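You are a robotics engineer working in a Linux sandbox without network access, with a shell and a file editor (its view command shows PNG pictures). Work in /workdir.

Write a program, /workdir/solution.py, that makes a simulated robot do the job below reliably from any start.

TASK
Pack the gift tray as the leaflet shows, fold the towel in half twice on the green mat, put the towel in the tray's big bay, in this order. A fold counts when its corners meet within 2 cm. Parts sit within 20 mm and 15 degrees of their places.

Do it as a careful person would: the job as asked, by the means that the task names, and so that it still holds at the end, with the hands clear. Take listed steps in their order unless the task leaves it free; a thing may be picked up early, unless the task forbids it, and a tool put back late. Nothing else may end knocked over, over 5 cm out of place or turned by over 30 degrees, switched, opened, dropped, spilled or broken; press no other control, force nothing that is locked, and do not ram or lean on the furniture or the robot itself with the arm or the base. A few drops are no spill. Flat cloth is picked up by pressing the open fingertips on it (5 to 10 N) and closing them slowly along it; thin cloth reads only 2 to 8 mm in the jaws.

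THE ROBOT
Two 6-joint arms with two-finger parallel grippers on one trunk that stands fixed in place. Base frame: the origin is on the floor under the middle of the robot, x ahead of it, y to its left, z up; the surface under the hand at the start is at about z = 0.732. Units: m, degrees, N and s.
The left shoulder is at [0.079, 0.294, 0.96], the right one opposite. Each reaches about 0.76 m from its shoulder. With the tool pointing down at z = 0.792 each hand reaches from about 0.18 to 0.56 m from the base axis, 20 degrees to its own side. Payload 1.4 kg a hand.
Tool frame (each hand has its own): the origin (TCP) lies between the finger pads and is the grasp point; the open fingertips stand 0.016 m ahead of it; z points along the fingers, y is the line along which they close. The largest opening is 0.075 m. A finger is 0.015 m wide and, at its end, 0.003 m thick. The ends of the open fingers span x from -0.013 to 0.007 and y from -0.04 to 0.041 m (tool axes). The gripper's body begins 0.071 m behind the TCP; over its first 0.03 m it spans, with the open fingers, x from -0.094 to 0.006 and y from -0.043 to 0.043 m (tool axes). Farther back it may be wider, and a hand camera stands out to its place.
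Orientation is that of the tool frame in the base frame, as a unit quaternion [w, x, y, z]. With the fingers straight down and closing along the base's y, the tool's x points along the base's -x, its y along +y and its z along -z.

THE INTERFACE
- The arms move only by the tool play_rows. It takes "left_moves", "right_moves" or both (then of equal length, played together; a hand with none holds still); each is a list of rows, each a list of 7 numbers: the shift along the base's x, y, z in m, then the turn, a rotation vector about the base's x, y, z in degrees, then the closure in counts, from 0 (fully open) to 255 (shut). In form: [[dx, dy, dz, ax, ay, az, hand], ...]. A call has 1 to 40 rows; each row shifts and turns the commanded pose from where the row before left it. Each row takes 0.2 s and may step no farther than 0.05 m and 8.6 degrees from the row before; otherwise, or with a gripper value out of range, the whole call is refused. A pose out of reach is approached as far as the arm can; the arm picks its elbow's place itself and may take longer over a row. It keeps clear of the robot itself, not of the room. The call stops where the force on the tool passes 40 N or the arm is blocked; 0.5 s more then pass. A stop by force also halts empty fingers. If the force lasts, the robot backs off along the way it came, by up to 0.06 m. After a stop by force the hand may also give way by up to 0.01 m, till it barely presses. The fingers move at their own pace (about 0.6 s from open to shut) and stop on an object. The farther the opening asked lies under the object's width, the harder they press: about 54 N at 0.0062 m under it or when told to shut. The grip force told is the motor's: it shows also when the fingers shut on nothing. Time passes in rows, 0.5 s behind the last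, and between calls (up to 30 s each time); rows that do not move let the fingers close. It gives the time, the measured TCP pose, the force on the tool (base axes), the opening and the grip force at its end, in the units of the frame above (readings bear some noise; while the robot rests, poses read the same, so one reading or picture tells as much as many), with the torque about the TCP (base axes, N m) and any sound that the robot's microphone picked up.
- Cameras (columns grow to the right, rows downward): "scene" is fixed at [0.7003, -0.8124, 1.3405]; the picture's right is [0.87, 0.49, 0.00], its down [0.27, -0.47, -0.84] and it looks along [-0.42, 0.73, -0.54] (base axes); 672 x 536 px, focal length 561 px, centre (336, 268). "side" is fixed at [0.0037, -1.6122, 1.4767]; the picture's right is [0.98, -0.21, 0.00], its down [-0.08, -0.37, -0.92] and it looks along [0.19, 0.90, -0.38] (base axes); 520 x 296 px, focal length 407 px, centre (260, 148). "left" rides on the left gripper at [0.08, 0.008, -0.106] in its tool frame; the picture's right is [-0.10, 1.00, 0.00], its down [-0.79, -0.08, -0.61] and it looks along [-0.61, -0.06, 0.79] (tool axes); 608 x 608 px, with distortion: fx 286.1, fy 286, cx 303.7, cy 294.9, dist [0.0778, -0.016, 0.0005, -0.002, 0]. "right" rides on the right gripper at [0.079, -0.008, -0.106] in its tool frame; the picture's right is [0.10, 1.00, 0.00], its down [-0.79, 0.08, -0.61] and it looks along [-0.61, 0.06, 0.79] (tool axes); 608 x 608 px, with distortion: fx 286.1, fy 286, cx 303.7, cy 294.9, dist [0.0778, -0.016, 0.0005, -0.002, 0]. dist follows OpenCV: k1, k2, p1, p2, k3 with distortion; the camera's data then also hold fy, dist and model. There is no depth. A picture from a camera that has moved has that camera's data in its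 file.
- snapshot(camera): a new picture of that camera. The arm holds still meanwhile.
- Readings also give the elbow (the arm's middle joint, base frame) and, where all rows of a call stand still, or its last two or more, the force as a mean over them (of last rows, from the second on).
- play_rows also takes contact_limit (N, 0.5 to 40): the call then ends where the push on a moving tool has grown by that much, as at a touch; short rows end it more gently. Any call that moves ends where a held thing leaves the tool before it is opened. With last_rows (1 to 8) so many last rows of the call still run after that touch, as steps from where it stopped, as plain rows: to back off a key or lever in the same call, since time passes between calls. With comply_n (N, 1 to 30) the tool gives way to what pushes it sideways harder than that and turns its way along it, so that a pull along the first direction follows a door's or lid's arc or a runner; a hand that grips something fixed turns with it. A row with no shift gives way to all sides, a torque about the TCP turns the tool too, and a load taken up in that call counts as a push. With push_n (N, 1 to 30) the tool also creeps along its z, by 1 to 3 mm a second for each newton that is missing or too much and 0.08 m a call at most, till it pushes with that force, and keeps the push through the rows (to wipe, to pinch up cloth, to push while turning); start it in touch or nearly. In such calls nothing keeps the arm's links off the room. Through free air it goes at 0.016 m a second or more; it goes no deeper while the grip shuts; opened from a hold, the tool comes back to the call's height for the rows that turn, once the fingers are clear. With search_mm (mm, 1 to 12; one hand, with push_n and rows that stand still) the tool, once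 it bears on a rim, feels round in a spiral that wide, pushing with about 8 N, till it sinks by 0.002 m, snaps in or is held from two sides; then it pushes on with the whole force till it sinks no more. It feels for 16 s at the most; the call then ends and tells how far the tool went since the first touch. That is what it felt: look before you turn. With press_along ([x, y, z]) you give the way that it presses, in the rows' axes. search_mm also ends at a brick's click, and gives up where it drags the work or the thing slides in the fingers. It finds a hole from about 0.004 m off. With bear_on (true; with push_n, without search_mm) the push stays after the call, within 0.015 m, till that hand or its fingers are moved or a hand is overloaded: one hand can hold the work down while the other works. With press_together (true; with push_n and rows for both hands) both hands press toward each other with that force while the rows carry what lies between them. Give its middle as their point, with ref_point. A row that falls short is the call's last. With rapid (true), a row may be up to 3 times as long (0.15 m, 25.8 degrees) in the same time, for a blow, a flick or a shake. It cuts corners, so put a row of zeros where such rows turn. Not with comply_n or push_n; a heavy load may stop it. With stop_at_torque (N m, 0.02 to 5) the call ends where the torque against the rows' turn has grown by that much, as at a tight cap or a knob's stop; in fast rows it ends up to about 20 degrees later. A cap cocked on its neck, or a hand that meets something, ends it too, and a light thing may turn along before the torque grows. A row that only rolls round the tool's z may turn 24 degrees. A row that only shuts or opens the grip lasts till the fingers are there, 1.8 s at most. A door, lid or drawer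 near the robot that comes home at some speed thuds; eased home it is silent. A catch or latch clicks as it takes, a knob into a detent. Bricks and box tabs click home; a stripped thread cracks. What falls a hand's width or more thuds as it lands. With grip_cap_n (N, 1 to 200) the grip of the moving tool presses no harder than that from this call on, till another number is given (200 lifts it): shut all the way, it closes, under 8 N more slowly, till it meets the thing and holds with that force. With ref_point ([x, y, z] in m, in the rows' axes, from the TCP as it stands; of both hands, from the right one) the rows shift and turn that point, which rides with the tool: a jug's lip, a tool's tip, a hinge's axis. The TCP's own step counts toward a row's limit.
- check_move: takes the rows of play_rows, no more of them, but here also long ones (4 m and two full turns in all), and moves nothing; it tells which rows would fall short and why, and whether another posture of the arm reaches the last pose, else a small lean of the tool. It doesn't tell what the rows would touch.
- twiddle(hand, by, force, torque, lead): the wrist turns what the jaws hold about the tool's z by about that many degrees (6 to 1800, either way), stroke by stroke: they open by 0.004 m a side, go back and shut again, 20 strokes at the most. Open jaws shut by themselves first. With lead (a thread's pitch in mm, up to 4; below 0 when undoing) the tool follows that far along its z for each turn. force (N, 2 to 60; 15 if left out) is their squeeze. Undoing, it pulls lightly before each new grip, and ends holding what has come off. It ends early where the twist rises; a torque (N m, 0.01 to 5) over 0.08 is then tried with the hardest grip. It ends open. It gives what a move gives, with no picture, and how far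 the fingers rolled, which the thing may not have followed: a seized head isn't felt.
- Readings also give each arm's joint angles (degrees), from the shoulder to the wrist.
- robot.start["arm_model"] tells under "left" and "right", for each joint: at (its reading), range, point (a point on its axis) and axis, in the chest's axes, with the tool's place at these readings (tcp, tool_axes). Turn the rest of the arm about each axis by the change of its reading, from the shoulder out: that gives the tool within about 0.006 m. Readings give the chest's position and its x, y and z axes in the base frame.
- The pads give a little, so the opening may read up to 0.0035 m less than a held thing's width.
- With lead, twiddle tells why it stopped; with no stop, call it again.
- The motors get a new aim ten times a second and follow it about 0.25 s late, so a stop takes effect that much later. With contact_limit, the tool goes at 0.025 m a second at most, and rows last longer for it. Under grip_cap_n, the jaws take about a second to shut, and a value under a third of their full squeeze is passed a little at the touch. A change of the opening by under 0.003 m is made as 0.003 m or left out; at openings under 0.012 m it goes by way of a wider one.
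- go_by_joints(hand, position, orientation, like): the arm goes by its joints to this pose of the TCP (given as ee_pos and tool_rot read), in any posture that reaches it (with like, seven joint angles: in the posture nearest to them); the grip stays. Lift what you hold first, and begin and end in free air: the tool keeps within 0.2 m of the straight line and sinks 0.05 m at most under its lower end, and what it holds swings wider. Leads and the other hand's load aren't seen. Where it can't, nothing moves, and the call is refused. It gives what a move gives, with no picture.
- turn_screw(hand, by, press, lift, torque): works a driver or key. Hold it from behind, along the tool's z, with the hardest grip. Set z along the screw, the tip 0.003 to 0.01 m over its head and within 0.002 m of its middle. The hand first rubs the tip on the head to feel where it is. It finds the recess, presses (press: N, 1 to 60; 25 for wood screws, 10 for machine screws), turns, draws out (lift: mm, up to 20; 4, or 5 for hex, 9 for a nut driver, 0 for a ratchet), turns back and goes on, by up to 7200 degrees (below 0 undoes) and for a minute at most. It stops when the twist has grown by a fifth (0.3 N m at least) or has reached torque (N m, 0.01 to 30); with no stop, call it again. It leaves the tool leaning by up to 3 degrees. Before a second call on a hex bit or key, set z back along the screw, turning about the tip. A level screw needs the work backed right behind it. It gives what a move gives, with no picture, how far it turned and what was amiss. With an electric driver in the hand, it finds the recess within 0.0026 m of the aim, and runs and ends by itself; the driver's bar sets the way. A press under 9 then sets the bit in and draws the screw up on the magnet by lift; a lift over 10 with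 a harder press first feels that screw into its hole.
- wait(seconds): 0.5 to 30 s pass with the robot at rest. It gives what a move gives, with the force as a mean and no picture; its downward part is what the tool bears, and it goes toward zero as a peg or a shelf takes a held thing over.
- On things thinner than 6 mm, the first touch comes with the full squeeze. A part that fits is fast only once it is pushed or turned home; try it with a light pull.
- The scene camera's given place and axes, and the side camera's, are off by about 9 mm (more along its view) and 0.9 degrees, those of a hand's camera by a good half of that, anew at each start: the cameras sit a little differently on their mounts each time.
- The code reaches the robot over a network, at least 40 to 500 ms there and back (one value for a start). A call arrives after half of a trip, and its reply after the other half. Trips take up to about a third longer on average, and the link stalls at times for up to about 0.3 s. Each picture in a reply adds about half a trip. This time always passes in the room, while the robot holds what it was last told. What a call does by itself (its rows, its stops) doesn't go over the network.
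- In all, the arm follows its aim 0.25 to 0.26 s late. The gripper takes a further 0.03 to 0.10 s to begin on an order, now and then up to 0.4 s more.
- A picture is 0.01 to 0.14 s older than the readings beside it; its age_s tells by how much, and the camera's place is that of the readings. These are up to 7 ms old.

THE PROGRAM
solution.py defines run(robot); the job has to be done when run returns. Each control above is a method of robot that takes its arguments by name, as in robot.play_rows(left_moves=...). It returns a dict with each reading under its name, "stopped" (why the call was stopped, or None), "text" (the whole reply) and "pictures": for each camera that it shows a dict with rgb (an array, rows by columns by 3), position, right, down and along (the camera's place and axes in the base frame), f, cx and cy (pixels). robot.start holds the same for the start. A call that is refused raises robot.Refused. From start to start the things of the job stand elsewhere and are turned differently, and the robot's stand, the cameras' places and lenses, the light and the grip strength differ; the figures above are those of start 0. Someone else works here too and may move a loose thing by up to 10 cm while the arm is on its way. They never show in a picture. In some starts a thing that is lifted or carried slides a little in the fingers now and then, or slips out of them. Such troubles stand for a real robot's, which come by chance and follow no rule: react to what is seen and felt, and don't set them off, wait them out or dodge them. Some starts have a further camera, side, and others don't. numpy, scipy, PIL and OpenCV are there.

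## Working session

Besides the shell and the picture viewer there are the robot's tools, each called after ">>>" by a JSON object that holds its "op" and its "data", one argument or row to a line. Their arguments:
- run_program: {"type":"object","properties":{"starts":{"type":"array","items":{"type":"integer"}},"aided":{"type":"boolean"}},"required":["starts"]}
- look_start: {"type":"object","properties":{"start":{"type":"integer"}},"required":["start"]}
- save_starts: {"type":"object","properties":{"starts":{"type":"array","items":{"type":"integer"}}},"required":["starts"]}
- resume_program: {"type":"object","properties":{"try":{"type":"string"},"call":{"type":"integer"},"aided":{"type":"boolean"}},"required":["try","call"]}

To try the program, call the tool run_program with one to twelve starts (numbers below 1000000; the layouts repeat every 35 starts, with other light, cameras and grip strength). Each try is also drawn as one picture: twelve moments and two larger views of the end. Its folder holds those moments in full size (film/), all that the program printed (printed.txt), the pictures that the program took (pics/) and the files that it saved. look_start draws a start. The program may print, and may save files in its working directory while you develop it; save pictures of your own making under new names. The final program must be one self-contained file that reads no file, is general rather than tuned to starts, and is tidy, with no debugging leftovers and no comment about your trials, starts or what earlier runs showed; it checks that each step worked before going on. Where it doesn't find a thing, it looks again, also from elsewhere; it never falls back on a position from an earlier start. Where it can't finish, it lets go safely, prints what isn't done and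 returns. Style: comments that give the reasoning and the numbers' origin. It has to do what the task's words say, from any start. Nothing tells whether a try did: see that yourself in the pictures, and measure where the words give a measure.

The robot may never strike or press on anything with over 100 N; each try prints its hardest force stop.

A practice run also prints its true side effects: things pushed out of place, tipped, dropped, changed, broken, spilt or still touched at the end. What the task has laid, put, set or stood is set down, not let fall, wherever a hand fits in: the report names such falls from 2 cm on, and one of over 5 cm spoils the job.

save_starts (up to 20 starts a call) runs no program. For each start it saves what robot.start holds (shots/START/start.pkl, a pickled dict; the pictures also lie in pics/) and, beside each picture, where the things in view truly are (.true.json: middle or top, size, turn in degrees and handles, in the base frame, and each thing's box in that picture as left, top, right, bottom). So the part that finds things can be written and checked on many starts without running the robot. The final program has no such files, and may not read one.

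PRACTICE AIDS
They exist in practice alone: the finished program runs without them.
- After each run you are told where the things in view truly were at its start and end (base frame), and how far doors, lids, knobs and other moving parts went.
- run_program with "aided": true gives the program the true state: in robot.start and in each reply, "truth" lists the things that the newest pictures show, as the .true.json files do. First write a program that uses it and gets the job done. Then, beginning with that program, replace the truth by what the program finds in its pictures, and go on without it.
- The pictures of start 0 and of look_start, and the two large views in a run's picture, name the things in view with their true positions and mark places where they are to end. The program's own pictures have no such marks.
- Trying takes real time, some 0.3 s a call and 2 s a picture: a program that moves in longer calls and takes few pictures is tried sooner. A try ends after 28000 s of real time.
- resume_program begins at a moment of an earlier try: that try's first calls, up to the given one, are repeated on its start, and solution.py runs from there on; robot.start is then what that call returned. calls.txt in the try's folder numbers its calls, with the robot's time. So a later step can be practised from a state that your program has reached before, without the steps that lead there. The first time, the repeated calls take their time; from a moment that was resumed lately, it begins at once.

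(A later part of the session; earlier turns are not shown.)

```bash
cd /workdir && wc -l src/*.py && cat src/k_towel.py
```

```text
   216 src/a_geom.py
   413 src/b_calib.py
   147 src/c_parts.py
    76 src/d_space.py
   232 src/e_arms.py
   115 src/f_survey.py
   220 src/g_sight.py
   256 src/h_scene.py
   219 src/i_plan.py
   220 src/j_pack.py
   391 src/k_towel.py
    44 src/l_job.py
  2549 total


# ---------------------------------------------------------------------------------------------
# The towel
# ---------------------------------------------------------------------------------------------

LAYER, LOOSE_LAYER = 0.0033, 0.006       # one layer of the towel, pressed and lying loose
OUTSIDE = 0.008          # the outer fingertip lands on the mat this far beyond the edge it pinches
PRESS = {"push_n": 7, "press_along": [0, 0, -1]}      # in the middle of the range that picks up flat cloth
# By the number of layers: how far from the corner the edge is pinched, the opening it takes to
# gather all the layers, the least that the jaws read when they hold them, and how far beyond the
# fingertips the edge comes to lie when they let go.
Bite = collections.namedtuple("Bite", "inset opening least flap pinned release")
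BITES = {1: Bite(0.030, 0.032, 0.0015, 0.007, False, [(0.044, 0.07)]),
         2: Bite(0.040, 0.046, 0.0052, 0.026, True, [(0.015, 0.008), (0.031, 0.012), (0.057, 0.05)]),
         4: Bite(0.050, 0.074, 0.0098, 0.060, False, [(OPEN, 0.07)])}
Hold = collections.namedtuple("Hold", "inset farthest")
# The towel's edges, by the way they face in its own axes. Two of them add up to a corner.
FAR, NEAR, LEFT, RIGHT = np.array([(1, 0), (-1, 0), (0, 1), (0, -1)])
CORNERS = list(itertools.product((-1, 1), repeat=2))
HOP_STEPS = 24
BAY_MIDDLE, BAY_HALF = np.array([0.0, 0.090]), np.array([0.130, 0.090])      # the big bay, in the tray's axes


def patch(origin, first, second, cells, spacing):
    """Points on a grid that reaches so many cells to both sides of its origin, along two directions."""
    u, v = np.mgrid[-cells[0]:cells[0] + 1, -cells[1]:cells[1] + 1] * spacing
    return origin + u[..., None] * first + v[..., None] * second


def fingertips(tool):
    return carry(tool, (0, 0, FINGERTIP_Z))


def steepest_first(views, point):
    """The views that look down on a point within 53 degrees of the vertical."""
    slopes = [(-unit(point - view.camera[:3, 3])[2], view) for view in views]
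    return [view for slope, view in sorted(slopes, key=lambda pair: -pair[0]) if slope > 0.6]


def hop(start, end, height):
    """Tool poses that take a pinched edge over: low, so that the layer below is not dragged along."""
    length = np.linalg.norm((end - start)[:2, 3])
    return [shifted(blend(start, end, share), min(height, 1.2 * share * length, (1 - share) * length) * UP)
            for share in np.linspace(0, 1, HOP_STEPS + 1)[1:]]


class Towel:
    """The towel on the mat: a rectangle with its x away from the robot, of one or more layers."""

    def __init__(self, scene):
        self.scene, self.arms = scene, scene.arms
        self.layers, self.half = 1, TOWEL_HALF
        self.frame, self.space, self.views, self.corners = None, None, [], {}

    def direction(self, facing):
        return self.frame[:3, :2] @ facing

    def corner(self, outward, along):
        return self.corners[tuple(outward + along)]

    # ---- Seeing it

    def covers(self, view, points):
        """1 at points of the mat that a view shows under the towel, -1 at bare ones, 0 at hidden ones.

        Glare on the table is as white as the stripes, so off the mat only blue counts.
        """
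        on_mat = (np.abs(carry(inverse(self.arms.calibration.mat), points)[..., :2]) < MAT_HALF - 0.002).all(-1)
        cloth, blue = (np.float32(view.clear * (2.0 * mask - 1)) for mask in (~(view.green | view.table | view.wood), view.blue))
        # A point is under the towel only if the towel is seen above it at all heights of the pile.
        levels = [view.project(points + height * UP) for height in (0.001, self.layers * LOOSE_LAYER - 0.001)]
        return np.min([np.where(on_mat, sample(cloth, pixels), sample(blue, pixels)) for pixels in levels], axis=0)

    def find_corner(self, views, guess, which):
        """The corner within 4 cm of a guess; None if no view shows one.

        A square of cloth with a bare border on two sides scores 1, a straight edge only 0.75.
        """
        points = patch(guess, *(self.frame[:3, :2] * which).T, (54, 54), 0.001)
        u, v = np.mgrid[-14:15, -14:15]
        inside, border = np.maximum(u, v) < 0, (np.maximum(u, v) > 0) & (np.maximum(u, v) < 7)
        for view in steepest_first(views, guess):
            covered = self.covers(view, points)
            scores = sum(cv2.filter2D(np.float32(sign * covered > 0.5), -1, part / part.sum() / 2)
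                         for sign, part in ((1, inside), (-1, border)))[14:-14, 14:-14]
            if scores.max() > 0.86:
                return points[14:-14, 14:-14][scores > scores.max() - 0.005].mean(0)
        return None

    def find_edge(self, views, point, outward):
        """Where the towel ends on a line through a point, within 2 cm of it; None if no view shows it."""
        points = patch(point, self.direction(outward), np.cross(UP, self.direction(outward)), (48, 24), 0.0005)
        for view in steepest_first(views, point):
            covered = self.covers(view, points).mean(1)
            k = covered.cumsum().argmax()
            if 8 <= k < len(covered) - 9 and covered[k - 8:k].mean() > 0.3 and covered[k + 1:k + 9].mean() < -0.3:
                return points[k:k + 2].mean((0, 1))
        return None

    def measure(self):
        """Look at the towel from above, find its rectangle, and then each of the corners."""
        self.space, self.views = self.scene.space(), []

        def look_at(spot, distance):
            self.views += filter(None, [self.scene.look_at(spot, distance, steep=True)])

        for side in (LEFT, RIGHT):
            look_at(carry(self.frame, np.r_[0.6 * side * self.half, 0]), 0.28)
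        points = np.dstack([TABLE_GRID.points, np.full(TABLE_GRID.shape, MAT_Z)])
        covered = sum((self.covers(view, points) for view in self.views), np.zeros(TABLE_GRID.shape))
        covered[(np.abs(TABLE_GRID.local(self.arms.calibration.mat)) > MAT_HALF + 0.005).any(-1)] = -0.5
        x, y, yaw = find_rectangle(covered, self.half, yaw_of(self.frame) + np.arange(-30, 31, 2))
        self.frame = flat_pose(x, y, MAT_Z, yaw)
        beyond = (np.abs(TABLE_GRID.local(self.frame)) - self.half).max(-1)
        if max(np.sum(covered[beyond < -0.012] < -0.5), np.sum(covered[beyond > 0.02] > 0.5)) > 0.03 * np.sum(beyond < 0):
            raise Trouble("the towel does not lie on the mat as it should")
        for which in CORNERS:
            guess = carry(self.frame, np.r_[which * self.half, 0])
            if self.find_corner(self.views, guess, which) is None:
                look_at(guess, 0.2)
            self.corners[which] = guess
            self.update_corner(self.views, which)

    def edge_point(self, outward, along):
        """The point of the edge that faces `outward` that is a bite's inset from the edge `along`."""
        point = self.corner(outward, along) - BITES[self.layers].inset * self.direction(along)
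        found = self.find_edge(self.views, point, outward)
        return point if found is None else found

    def update_corner(self, views, which):
        """Where layers lie askew, their corner is taken to be where their outermost edges cross."""
        found = self.find_corner(views, self.corners[tuple(which)], which)
        corner = self.corners[tuple(which)] if found is None else found
        for outward, along in itertools.permutations(np.diag(which)):
            point = corner - 0.02 * self.direction(along)
            edge = self.find_edge(views, point, outward)
            corner = corner if edge is None else corner + edge - point
        self.corners[tuple(which)] = corner

    # ---- Holding it

    def usable(self, hand, tool, opening):
        """Whether the arm can come down to this pose at the cloth."""
        path = self.arms.reach(hand, [shifted(tool, height * UP) for height in (0.0, 0.008, 0.05)], room=3.0)
        return path is not None and all(self.arms.headroom(hand, joints, self.space, margin, width) > 0 for joints, margin, width
                                        in zip(path[1:], (0.004, TRAVEL_MARGIN), (opening, OPEN)))

    def pinch_pose(self, hand, outward, along, skews):
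        """The pose in which a hand pinches an edge, facing along it, and its skew.

        The hand is banked so that one fingertip is on the mat and the other on the cloth. It is
        tilted, and turned outwards by a skew, as far as the arm needs to reach.
        """
        opening, side = BITES[self.layers].opening, outward[1] * along[0] - outward[0] * along[1]
        point = self.edge_point(outward, along) + (0.001 + self.layers * LAYER / 2) * UP
        bank = math.degrees(math.asin(self.layers * LAYER / opening))
        for skew, tilt in sorted(itertools.product(skews, range(-24, 45, 4)), key=lambda a: a[0] + 1.2 * abs(a[1] - 8)):
            closing = rot_z(-side * skew) @ self.direction(outward)
            tool = tip_pose(point + (OUTSIDE - opening / 2) * closing,
                            math.degrees(math.atan2(closing[1], closing[0])) + 90 * side, tilt, side * bank)
            if self.usable(hand, tool, opening):
                return tool, skew
        raise Trouble(f"the {hand} hand cannot reach the towel's edge")

    def gather(self, hands, outward, **options):
        """Shut the jaws step by step while the hands follow their outer fingers; tells why it stopped.

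        So the inner fingertip pins the cloth to the mat: dragged along, it would slip on it. The
        steps are 4 mm, but under 12 mm they are 6: there, the gripper may leave a small one out.
        """
        arms, bite, poses = self.arms, BITES[self.layers], {}
        steps = np.r_[np.arange(max(arms.opening[hand] for hand in hands) - 0.004, 0.011, -0.004), 0.006, 0, 0]
        steps = np.repeat(steps, 1 + bite.pinned)      # the hand follows a row after each step
        for hand in hands:
            way = arms.tool(hand)[:3, 1] * np.sign(arms.tool(hand)[:3, 1] @ self.direction(outward))
            changes = np.minimum(np.maximum(steps[:-1], bite.least) - arms.opening[hand], 0)
            poses[hand] = [pose(bite.pinned * change / 2 * way) for change in np.r_[0, 0, changes]]
        return arms.send(poses, dict.fromkeys(hands, steps), **options)

    def pinch(self, outward, corners, tools):
        """Gather an edge between the fingertips and lift it a little.

        Returns how far from its corner each hand holds it; None if one holds nothing.
        """
        arms, bite, hands = self.arms, BITES[self.layers], list(tools)
        for hand in HANDS:
            if hand != hands[0]:
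                arms.travel(hand, PARKED[hand], self.space)
        for hand, along in corners.items():
            arms.travel(hand, arms.reach(hand, [shifted(tools[hand], 0.05 * UP)])[0], self.space)
            planned, view = self.edge_point(outward, along), self.scene.look(hand)
            seen = self.find_edge([view], planned, outward)
            if seen is not None and np.linalg.norm(seen - planned) > 0.012:
                return None
        arms.grip(hands, bite.opening, rows=2)
        for height in (0.008, 0.008, 0.0):
            arms.move({hand: [shifted(tool, height * UP)] for hand, tool in tools.items()}, pace=0.3)
        arms.grip(hands, bite.opening, rows=5, **PRESS)
        insets = {hand: (self.corner(outward, along) - fingertips(arms.tool(hand))) @ self.direction(along)
                  for hand, along in corners.items()}
        if self.gather(hands, outward):      # the press stays while the jaws shut, unless a stop ends it
            self.gather(hands, outward, **PRESS)
        track = {hand: [fingertips(arms.tool(hand))] for hand in hands}
        for _ in range(2):      # the first stroke may do no more than take back the press
            arms.move({hand: [shifted(arms.tool(hand), (tools[hand][2, 3] + 0.02 - arms.tool(hand)[2, 3]) * UP)]
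                       for hand in hands}, pace=0.3)
            for hand in hands:
                track[hand].append(fingertips(arms.tool(hand)))
        if self.holds(hands):
            return {hand: Hold(insets[hand], max(track[hand], key=self.direction(outward).dot)) for hand in hands}
        self.let_go(tools)
        return None

    def holds(self, hands):
        return all(self.arms.opening[hand] > BITES[self.layers].least and self.arms.squeeze[hand] > 5 for hand in hands)

    def let_go(self, tools):
        """Lay the pinched cloth down at these poses, open the jaws slowly and rise from it."""
        arms = self.arms
        for _ in range(2):
            arms.move({hand: [tool] for hand, tool in tools.items()}, pace=0.3)
        for opening, height in BITES[self.layers].release:
            arms.grip(list(tools), opening, rows=4)
            for hand in tools:
                arms.rise(hand, height)

    def left_behind(self, view, outward, along):
        """Whether a view shows cloth still lying at a corner that should have been lifted."""
        inward = -self.direction(outward), -self.direction(along)
        return self.covers(view, patch(self.corner(outward, along) + 0.012 * sum(inward), *inward, (8, 8), 0.001)).mean() > 0.6

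    # ---- Folding it

    def landing_point(self, outward, along, inset, flap):
        """Where the fingertips have to go for the corner they hold to meet the opposite one."""
        offset = self.direction(flap * outward - inset * along)
        return self.corner(-outward, along) + offset + (0.007 + self.layers * LAYER) * UP

    def flap(self, outward, along, hold):
        """How far beyond the fingertips a held edge will come to lie.

        A single layer is gathered now more, now less. But the pinch draws it taut, so what is
        missing between the opposite edge and the fingertips is in the jaws; 0.7 of that unrolls.
        """
        if self.layers > 1:
            return BITES[self.layers].flap
        taut = (hold.farthest - self.corner(-outward, along)) @ self.direction(outward)
        return 0.7 * np.clip(2 * np.abs(outward) @ self.half - taut, 0.010, 0.032)

    def landing_pose(self, hand, outward, along, start, skew, height):
        """The pose in which a hand lays the edge it has pinched on the opposite one.

        Turned over, the cloth has its skew mirrored. The hand leans so that the edge falls outwards.
        """
        side, across = outward[1] * along[0] - outward[0] * along[1], self.direction(outward)
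        point = self.landing_point(outward, along, BITES[self.layers].inset, BITES[self.layers].flap)
        heading = math.degrees(math.atan2(across[1], across[0]))
        options = itertools.product(range(-10, 50, 5), range(-40, 25, 5), range(-24, 45, 4))
        for turn, bank, tilt in sorted(options, key=lambda a: 1.5 * abs(a[0] - skew) + abs(a[1] - 15) + abs(a[2] - 8)):
            tool = tip_pose(point, heading + side * (90 + turn), tilt, -side * bank)
            if self.usable(hand, tool, 0.03) and self.arms.reach(hand, hop(start, tool, height), -1.0) is not None:
                return tool
        raise Trouble(f"the {hand} hand cannot lay the towel's edge down")

    def draw_in(self, outward, corners):
        """Pull the pinched towel until its other end is 3 cm inside the mat; returns the shift.

        That end is pinched next, and a fingertip that lands beside the mat catches on its rim.
        """
        mat = self.arms.calibration.mat
        end = min(carry(inverse(mat), self.corner(-outward, along))[:2] @ outward for along in corners.values())
        pull = self.direction(outward) * np.clip(0.03 - end - np.abs(outward) @ MAT_HALF, 0, 0.05)
        self.arms.move({hand: [shifted(self.arms.tool(hand), pull)] for hand in corners}, pace=0.2)
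        self.corners = {which: corner + pull for which, corner in self.corners.items()}
        return pull

    def try_to_fold(self, outward, corners, skews, height, bias):
        """One attempt at a fold. If the cloth is not held, it is laid back; tells whether it is over."""
        arms, starts, ends = self.arms, {}, {}
        for hand, along in corners.items():
            starts[hand], skew = self.pinch_pose(hand, outward, along, skews)
            ends[hand] = self.landing_pose(hand, outward, along, starts[hand], skew, height)
        holds = self.pinch(outward, corners, starts)
        if holds is None:
            return False
        if self.layers > 1:
            pull = self.draw_in(outward, corners)
            starts, ends = ({hand: shifted(tools[hand], pull) for hand in corners} for tools in (starts, ends))
        paths = {hand: hop(arms.tool(hand), ends[hand], height) for hand in corners}
        last = round(0.075 / self.half[abs(outward[1])] / 2 * HOP_STEPS)      # the steps of the last 75 mm
        arms.move({hand: path[:-last] for hand, path in paths.items()}, pace=0.4)
        # The lower layer slides on the mat as it is pinched and lifted, so see where it is now.
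        shifts, lost = {}, not self.holds(corners)
        for hand, along in corners.items():
            view = self.scene.look(hand)
            self.update_corner([view], along - outward)
            lost |= self.left_behind(view, outward, along)
            landing = self.landing_point(outward, along, holds[hand].inset, self.flap(outward, along, holds[hand]))
            shifts[hand] = (landing + self.direction(bias[hand]) - fingertips(ends[hand])) * (1, 1, 0)
        if lost:
            arms.move({hand: hop(arms.tool(hand), starts[hand], 0.02) for hand in corners}, pace=0.4)
            self.let_go(starts)
            return False
        for hand, shift in shifts.items():
            paths[hand] = [shifted(tool, share * shift) for tool, share in zip(paths[hand][-last:], np.linspace(0.4, 1, last))]
        arms.move(paths, pace=0.3)
        self.let_go({hand: path[-1] for hand, path in paths.items()})
        return True

    def fold(self, outward, corners, skews, height, bias):
        """Take the edge that faces `outward` over to the opposite one; each hand holds one corner."""
        for _ in range(4):
            if self.try_to_fold(outward, corners, skews, height, bias):
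                break
            self.measure()
        else:
            raise Trouble("the towel could not be held")
        self.frame = shifted(self.frame, -self.direction(outward * self.half / 2))
        self.layers, self.half = 2 * self.layers, self.half * (1 - np.abs(outward) / 2)
        self.measure()

    def fold_first(self):
        """The far edge onto the near one, with both hands.

        The hands part by 6 mm to take up slack. The upper layer is laid a little to the right, as
        the second fold will push its left edge out by 16 mm on the inside of the bend.
        """
        self.frame = self.arms.calibration.mat
        self.measure()
        self.fold(FAR, {"right": RIGHT, "left": LEFT}, range(0, 50, 5), 0.055,
                  {"right": 0.014 * RIGHT + 0.008 * NEAR, "left": 0.008 * RIGHT})

    def fold_second(self):
        """The left end onto the right one, held near its loose corners."""
        self.fold(LEFT, {"left": NEAR}, [0], 0.08, {"left": 0.003 * RIGHT + 0.001 * NEAR})

    # ---- Putting it in the tray

    def hanging_pose(self, point, heading, lean=0):
        """The pose in which the right hand holds the towel at this point, as near to this lean as it can."""
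        options = itertools.product(range(-20, 50, 5), range(-45, 46, 5))
        for tilt, bank in sorted(options, key=lambda a: abs(a[0] - 5) + abs(a[1] - lean)):
            tool = tip_pose(point, heading, tilt, bank)
            joints = self.arms.reach("right", [tool], room=4.0)
            if joints is not None and self.arms.headroom("right", joints[0], self.space, 0.004, 0.012) > 0:
                return tool
        raise Trouble("the right hand cannot carry the towel to the tray")

    def try_to_lift(self):
        """Pinch the end with the four corners and peel it up; tells whether the towel hangs from the hand."""
        arms, tools = self.arms, {"right": self.pinch_pose("right", RIGHT, NEAR, [0])[0]}
        spot = self.edge_point(RIGHT, NEAR) + self.direction(0.09 * LEFT)
        peeled, hanging = (self.hanging_pose(spot + height * UP, yaw_of(self.frame)) for height in (0.075, 0.205))
        if self.pinch(RIGHT, {"right": NEAR}, tools) is None:
            return False
        arms.move({"right": [peeled]}, pace=0.4)
        if self.left_behind(self.scene.look("right"), RIGHT, NEAR) or not self.holds(["right"]):
            self.let_go(tools)
            return False
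        arms.move({"right": [hanging]}, pace=0.5)
        return True

    def stow(self):
        """Lay the hanging towel along the big bay, its crease first, so that the corners stay together."""
        arms, tray, bite = self.arms, self.arms.calibration.tray, BITES[self.layers]
        # The towel hangs with its middle under the jaws, and ends with its middle in that of the bay.
        x, y = self.half[1] - bite.flap - 0.003, BAY_MIDDLE[1] - self.half[0] + bite.inset
        way = [(x - 0.125, BAY_MIDDLE[1], 0.2, 0), (x - 0.125, BAY_MIDDLE[1], 0.145, 0), (x, y, 0.028, 12)]
        over, touching, laid = (self.hanging_pose(carry(tray, point), yaw_of(tray) + 90, lean) for *point, lean in way)
        for _ in range(4):
            if self.try_to_lift():
                break
            self.measure()
        else:
            raise Trouble("the folded towel could not be held")
        arms.follow({"right": joint_line(arms.joints["right"], arms.reach("right", [over])[0])}, pace=0.5)
        arms.move({"right": pose_line(over, touching, laid)[1:]}, pace=0.3)
        self.let_go({"right": laid})
        self.check_stowed()

    def check_stowed(self):
        """The folded towel has to hide its own area of the bay's floor, and nothing of the rim."""
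        tray = self.arms.calibration.tray
        view = self.scene.look_at(carry(tray, np.r_[BAY_MIDDLE, 0]), 0.28, steep=True) or self.scene.look("right")
        cells = patch(np.r_[BAY_MIDDLE, TRAY_TOP_Z - TRAY_FLOOR_Z], *np.eye(3)[:2], (53, 37), 0.0025)
        beyond = (np.abs(cells[..., :2] - BAY_MIDDLE) - BAY_HALF).max(-1)
        on_rim, inside = (sample(np.float32(view.blue), view.project(carry(tray, cells - drop * UP))) for drop in (0, 0.008))
        share = inside[beyond < 0].mean() * BAY_HALF.prod() / self.half.prod()
        if on_rim[beyond > 0].mean() > 0.1 or not 0.6 < share < 1.15:      # a sixth of the towel is white
            raise Trouble("the towel does not lie folded in the big bay")
```

```bash
cd /workdir && cat src/l_job.py && cat dev/build.py && ls dev | head -100 && ls runs | tail -30
```

```text
# ---------------------------------------------------------------------------------------------
# The job
# ---------------------------------------------------------------------------------------------

def check_tray(scene):
    """Look over the packed parts, since one may have pushed another, and set right what is amiss."""
    for _ in range(3):
        view = scene.look_at(carry(scene.arms.calibration.tray, (0.02, -0.09, 0)), 0.28, steep=True)
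        if view is None or all(scene.recheck(part, view) and scene.is_packed(part) for part in scene.parts):
            return
        for part in scene.parts:
            pack(scene, part)


def withdraw(scene):
    """Set down what a hand still holds, and take both hands well clear."""
    arms, space = scene.arms, scene.space()
    for hand in HANDS:
        with contextlib.suppress(Trouble, arms.robot.Refused):
            if arms.squeeze[hand] > 5:
                arms.rise(hand, 0.015 - space.headroom(carry(arms.tool(hand), hand_points(OPEN)), 0.0), pace=0.2)
                arms.grip([hand], OPEN, rows=4)
            if arms.tool(hand)[2, 3] < SAFE_Z - 0.01:
                arms.rise(hand, SAFE_Z - arms.tool(hand)[2, 3])
            arms.travel(hand, PARKED[hand], space)


def run(robot):
    scene = Scene(Arms(robot))
    towel = Towel(scene)
    steps = [("finding the things", scene.explore)]
    steps += [(f"packing the {part.name}", functools.partial(pack, scene, part)) for part in scene.parts]
    steps += [("checking the tray", functools.partial(check_tray, scene)), ("the first fold", towel.fold_first),
              ("the second fold", towel.fold_second), ("putting the towel in the big bay", towel.stow)]
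    try:
        while steps:
            steps[0][1]()
            steps.pop(0)
    except (Trouble, robot.Refused) as trouble:
        print(f"Stopped because {trouble}. Not done: {', '.join(name for name, _ in steps)}.")
    finally:
        withdraw(scene)
import glob,sys
def source(upto='z'):
    return ''.join(open(f).read() for f in sorted(glob.glob('/workdir/src/[a-z]_*.py')) if f.split('/')[-1][0]<=upto)
def load(upto='z'):
    import types; m=types.ModuleType('sol'); sys.modules['sol']=m; open('/workdir/dev/_sol.py','w').write(source(upto)); exec(compile(source(upto),'/workdir/dev/_sol.py','exec'),m.__dict__); return m
if __name__=='__main__':
    s=source()
    for f in sys.argv[1:]: s+='\n'+open('/workdir/dev/'+f).read()
    open('/workdir/solution.py','w').write(s)
_sol.py
aid.py
allplan.sh
build.py
cal0.pkl
cal3.pkl
cal6.pkl
carve.py
chk_survey.py
ckpos.py
doe.py
ds.py
e1.py
e10.py
e11.py
e12.py
e13.py
e14.py
e15.py
e16.py
e17.py
e18.py
e19.py
e2.py
e20.py
e21.py
e3.py
e4.py
e5.py
e6.py
e7.py
e8.py
e9.py
ev.py
fitm.py
geo.py
geo2.py
kin.py
kin_.py
ld.py
lg.py
lib0.py
mk_tw.py
mkdata.py
mot.py
ov.py
p.py
pnp.py
rc.py
rc4.py
rc5.py
res.py
sh.py
sh2.py
sm.py
spy.py
stereo.py
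sub.py
t_a.py
t_c31.py
t_cal.py
t_cal2.py
t_cn.py
t_col.py
t_col2.py
t_dry.py
t_dry2.py
t_dry3.py
t_ev.py
t_f1.py
t_f2.py
t_f3.py
t_find.py
t_fit.py
t_g.py
t_h.py
t_h1.py
t_h2.py
t_h3.py
t_h4.py
t_h5.py
t_held.py
t_k1.py
t_k2.py
t_k3.py
t_k4.py
t_k5.py
t_k6.py
t_k7.py
t_k8.py
t_l1.py
t_l2.py
t_lr.py
t_mv.py
t_n1.py
t_n2.py
t_n3.py
t_p.py
t_pk.py
t_plan.py
038_start105
038_start106
038_start107
038_start108
038_start110
038_start112
038_start116
038_start117
038_start123
038_start124
039_start140
039_start141
039_start142
039_start143
039_start145
039_start147
039_start152
039_start158
039_start159
039_start161
040_start175
040_start176
040_start177
040_start178
040_start180
040_start182
040_start187
040_start193
040_start194
040_start209
```

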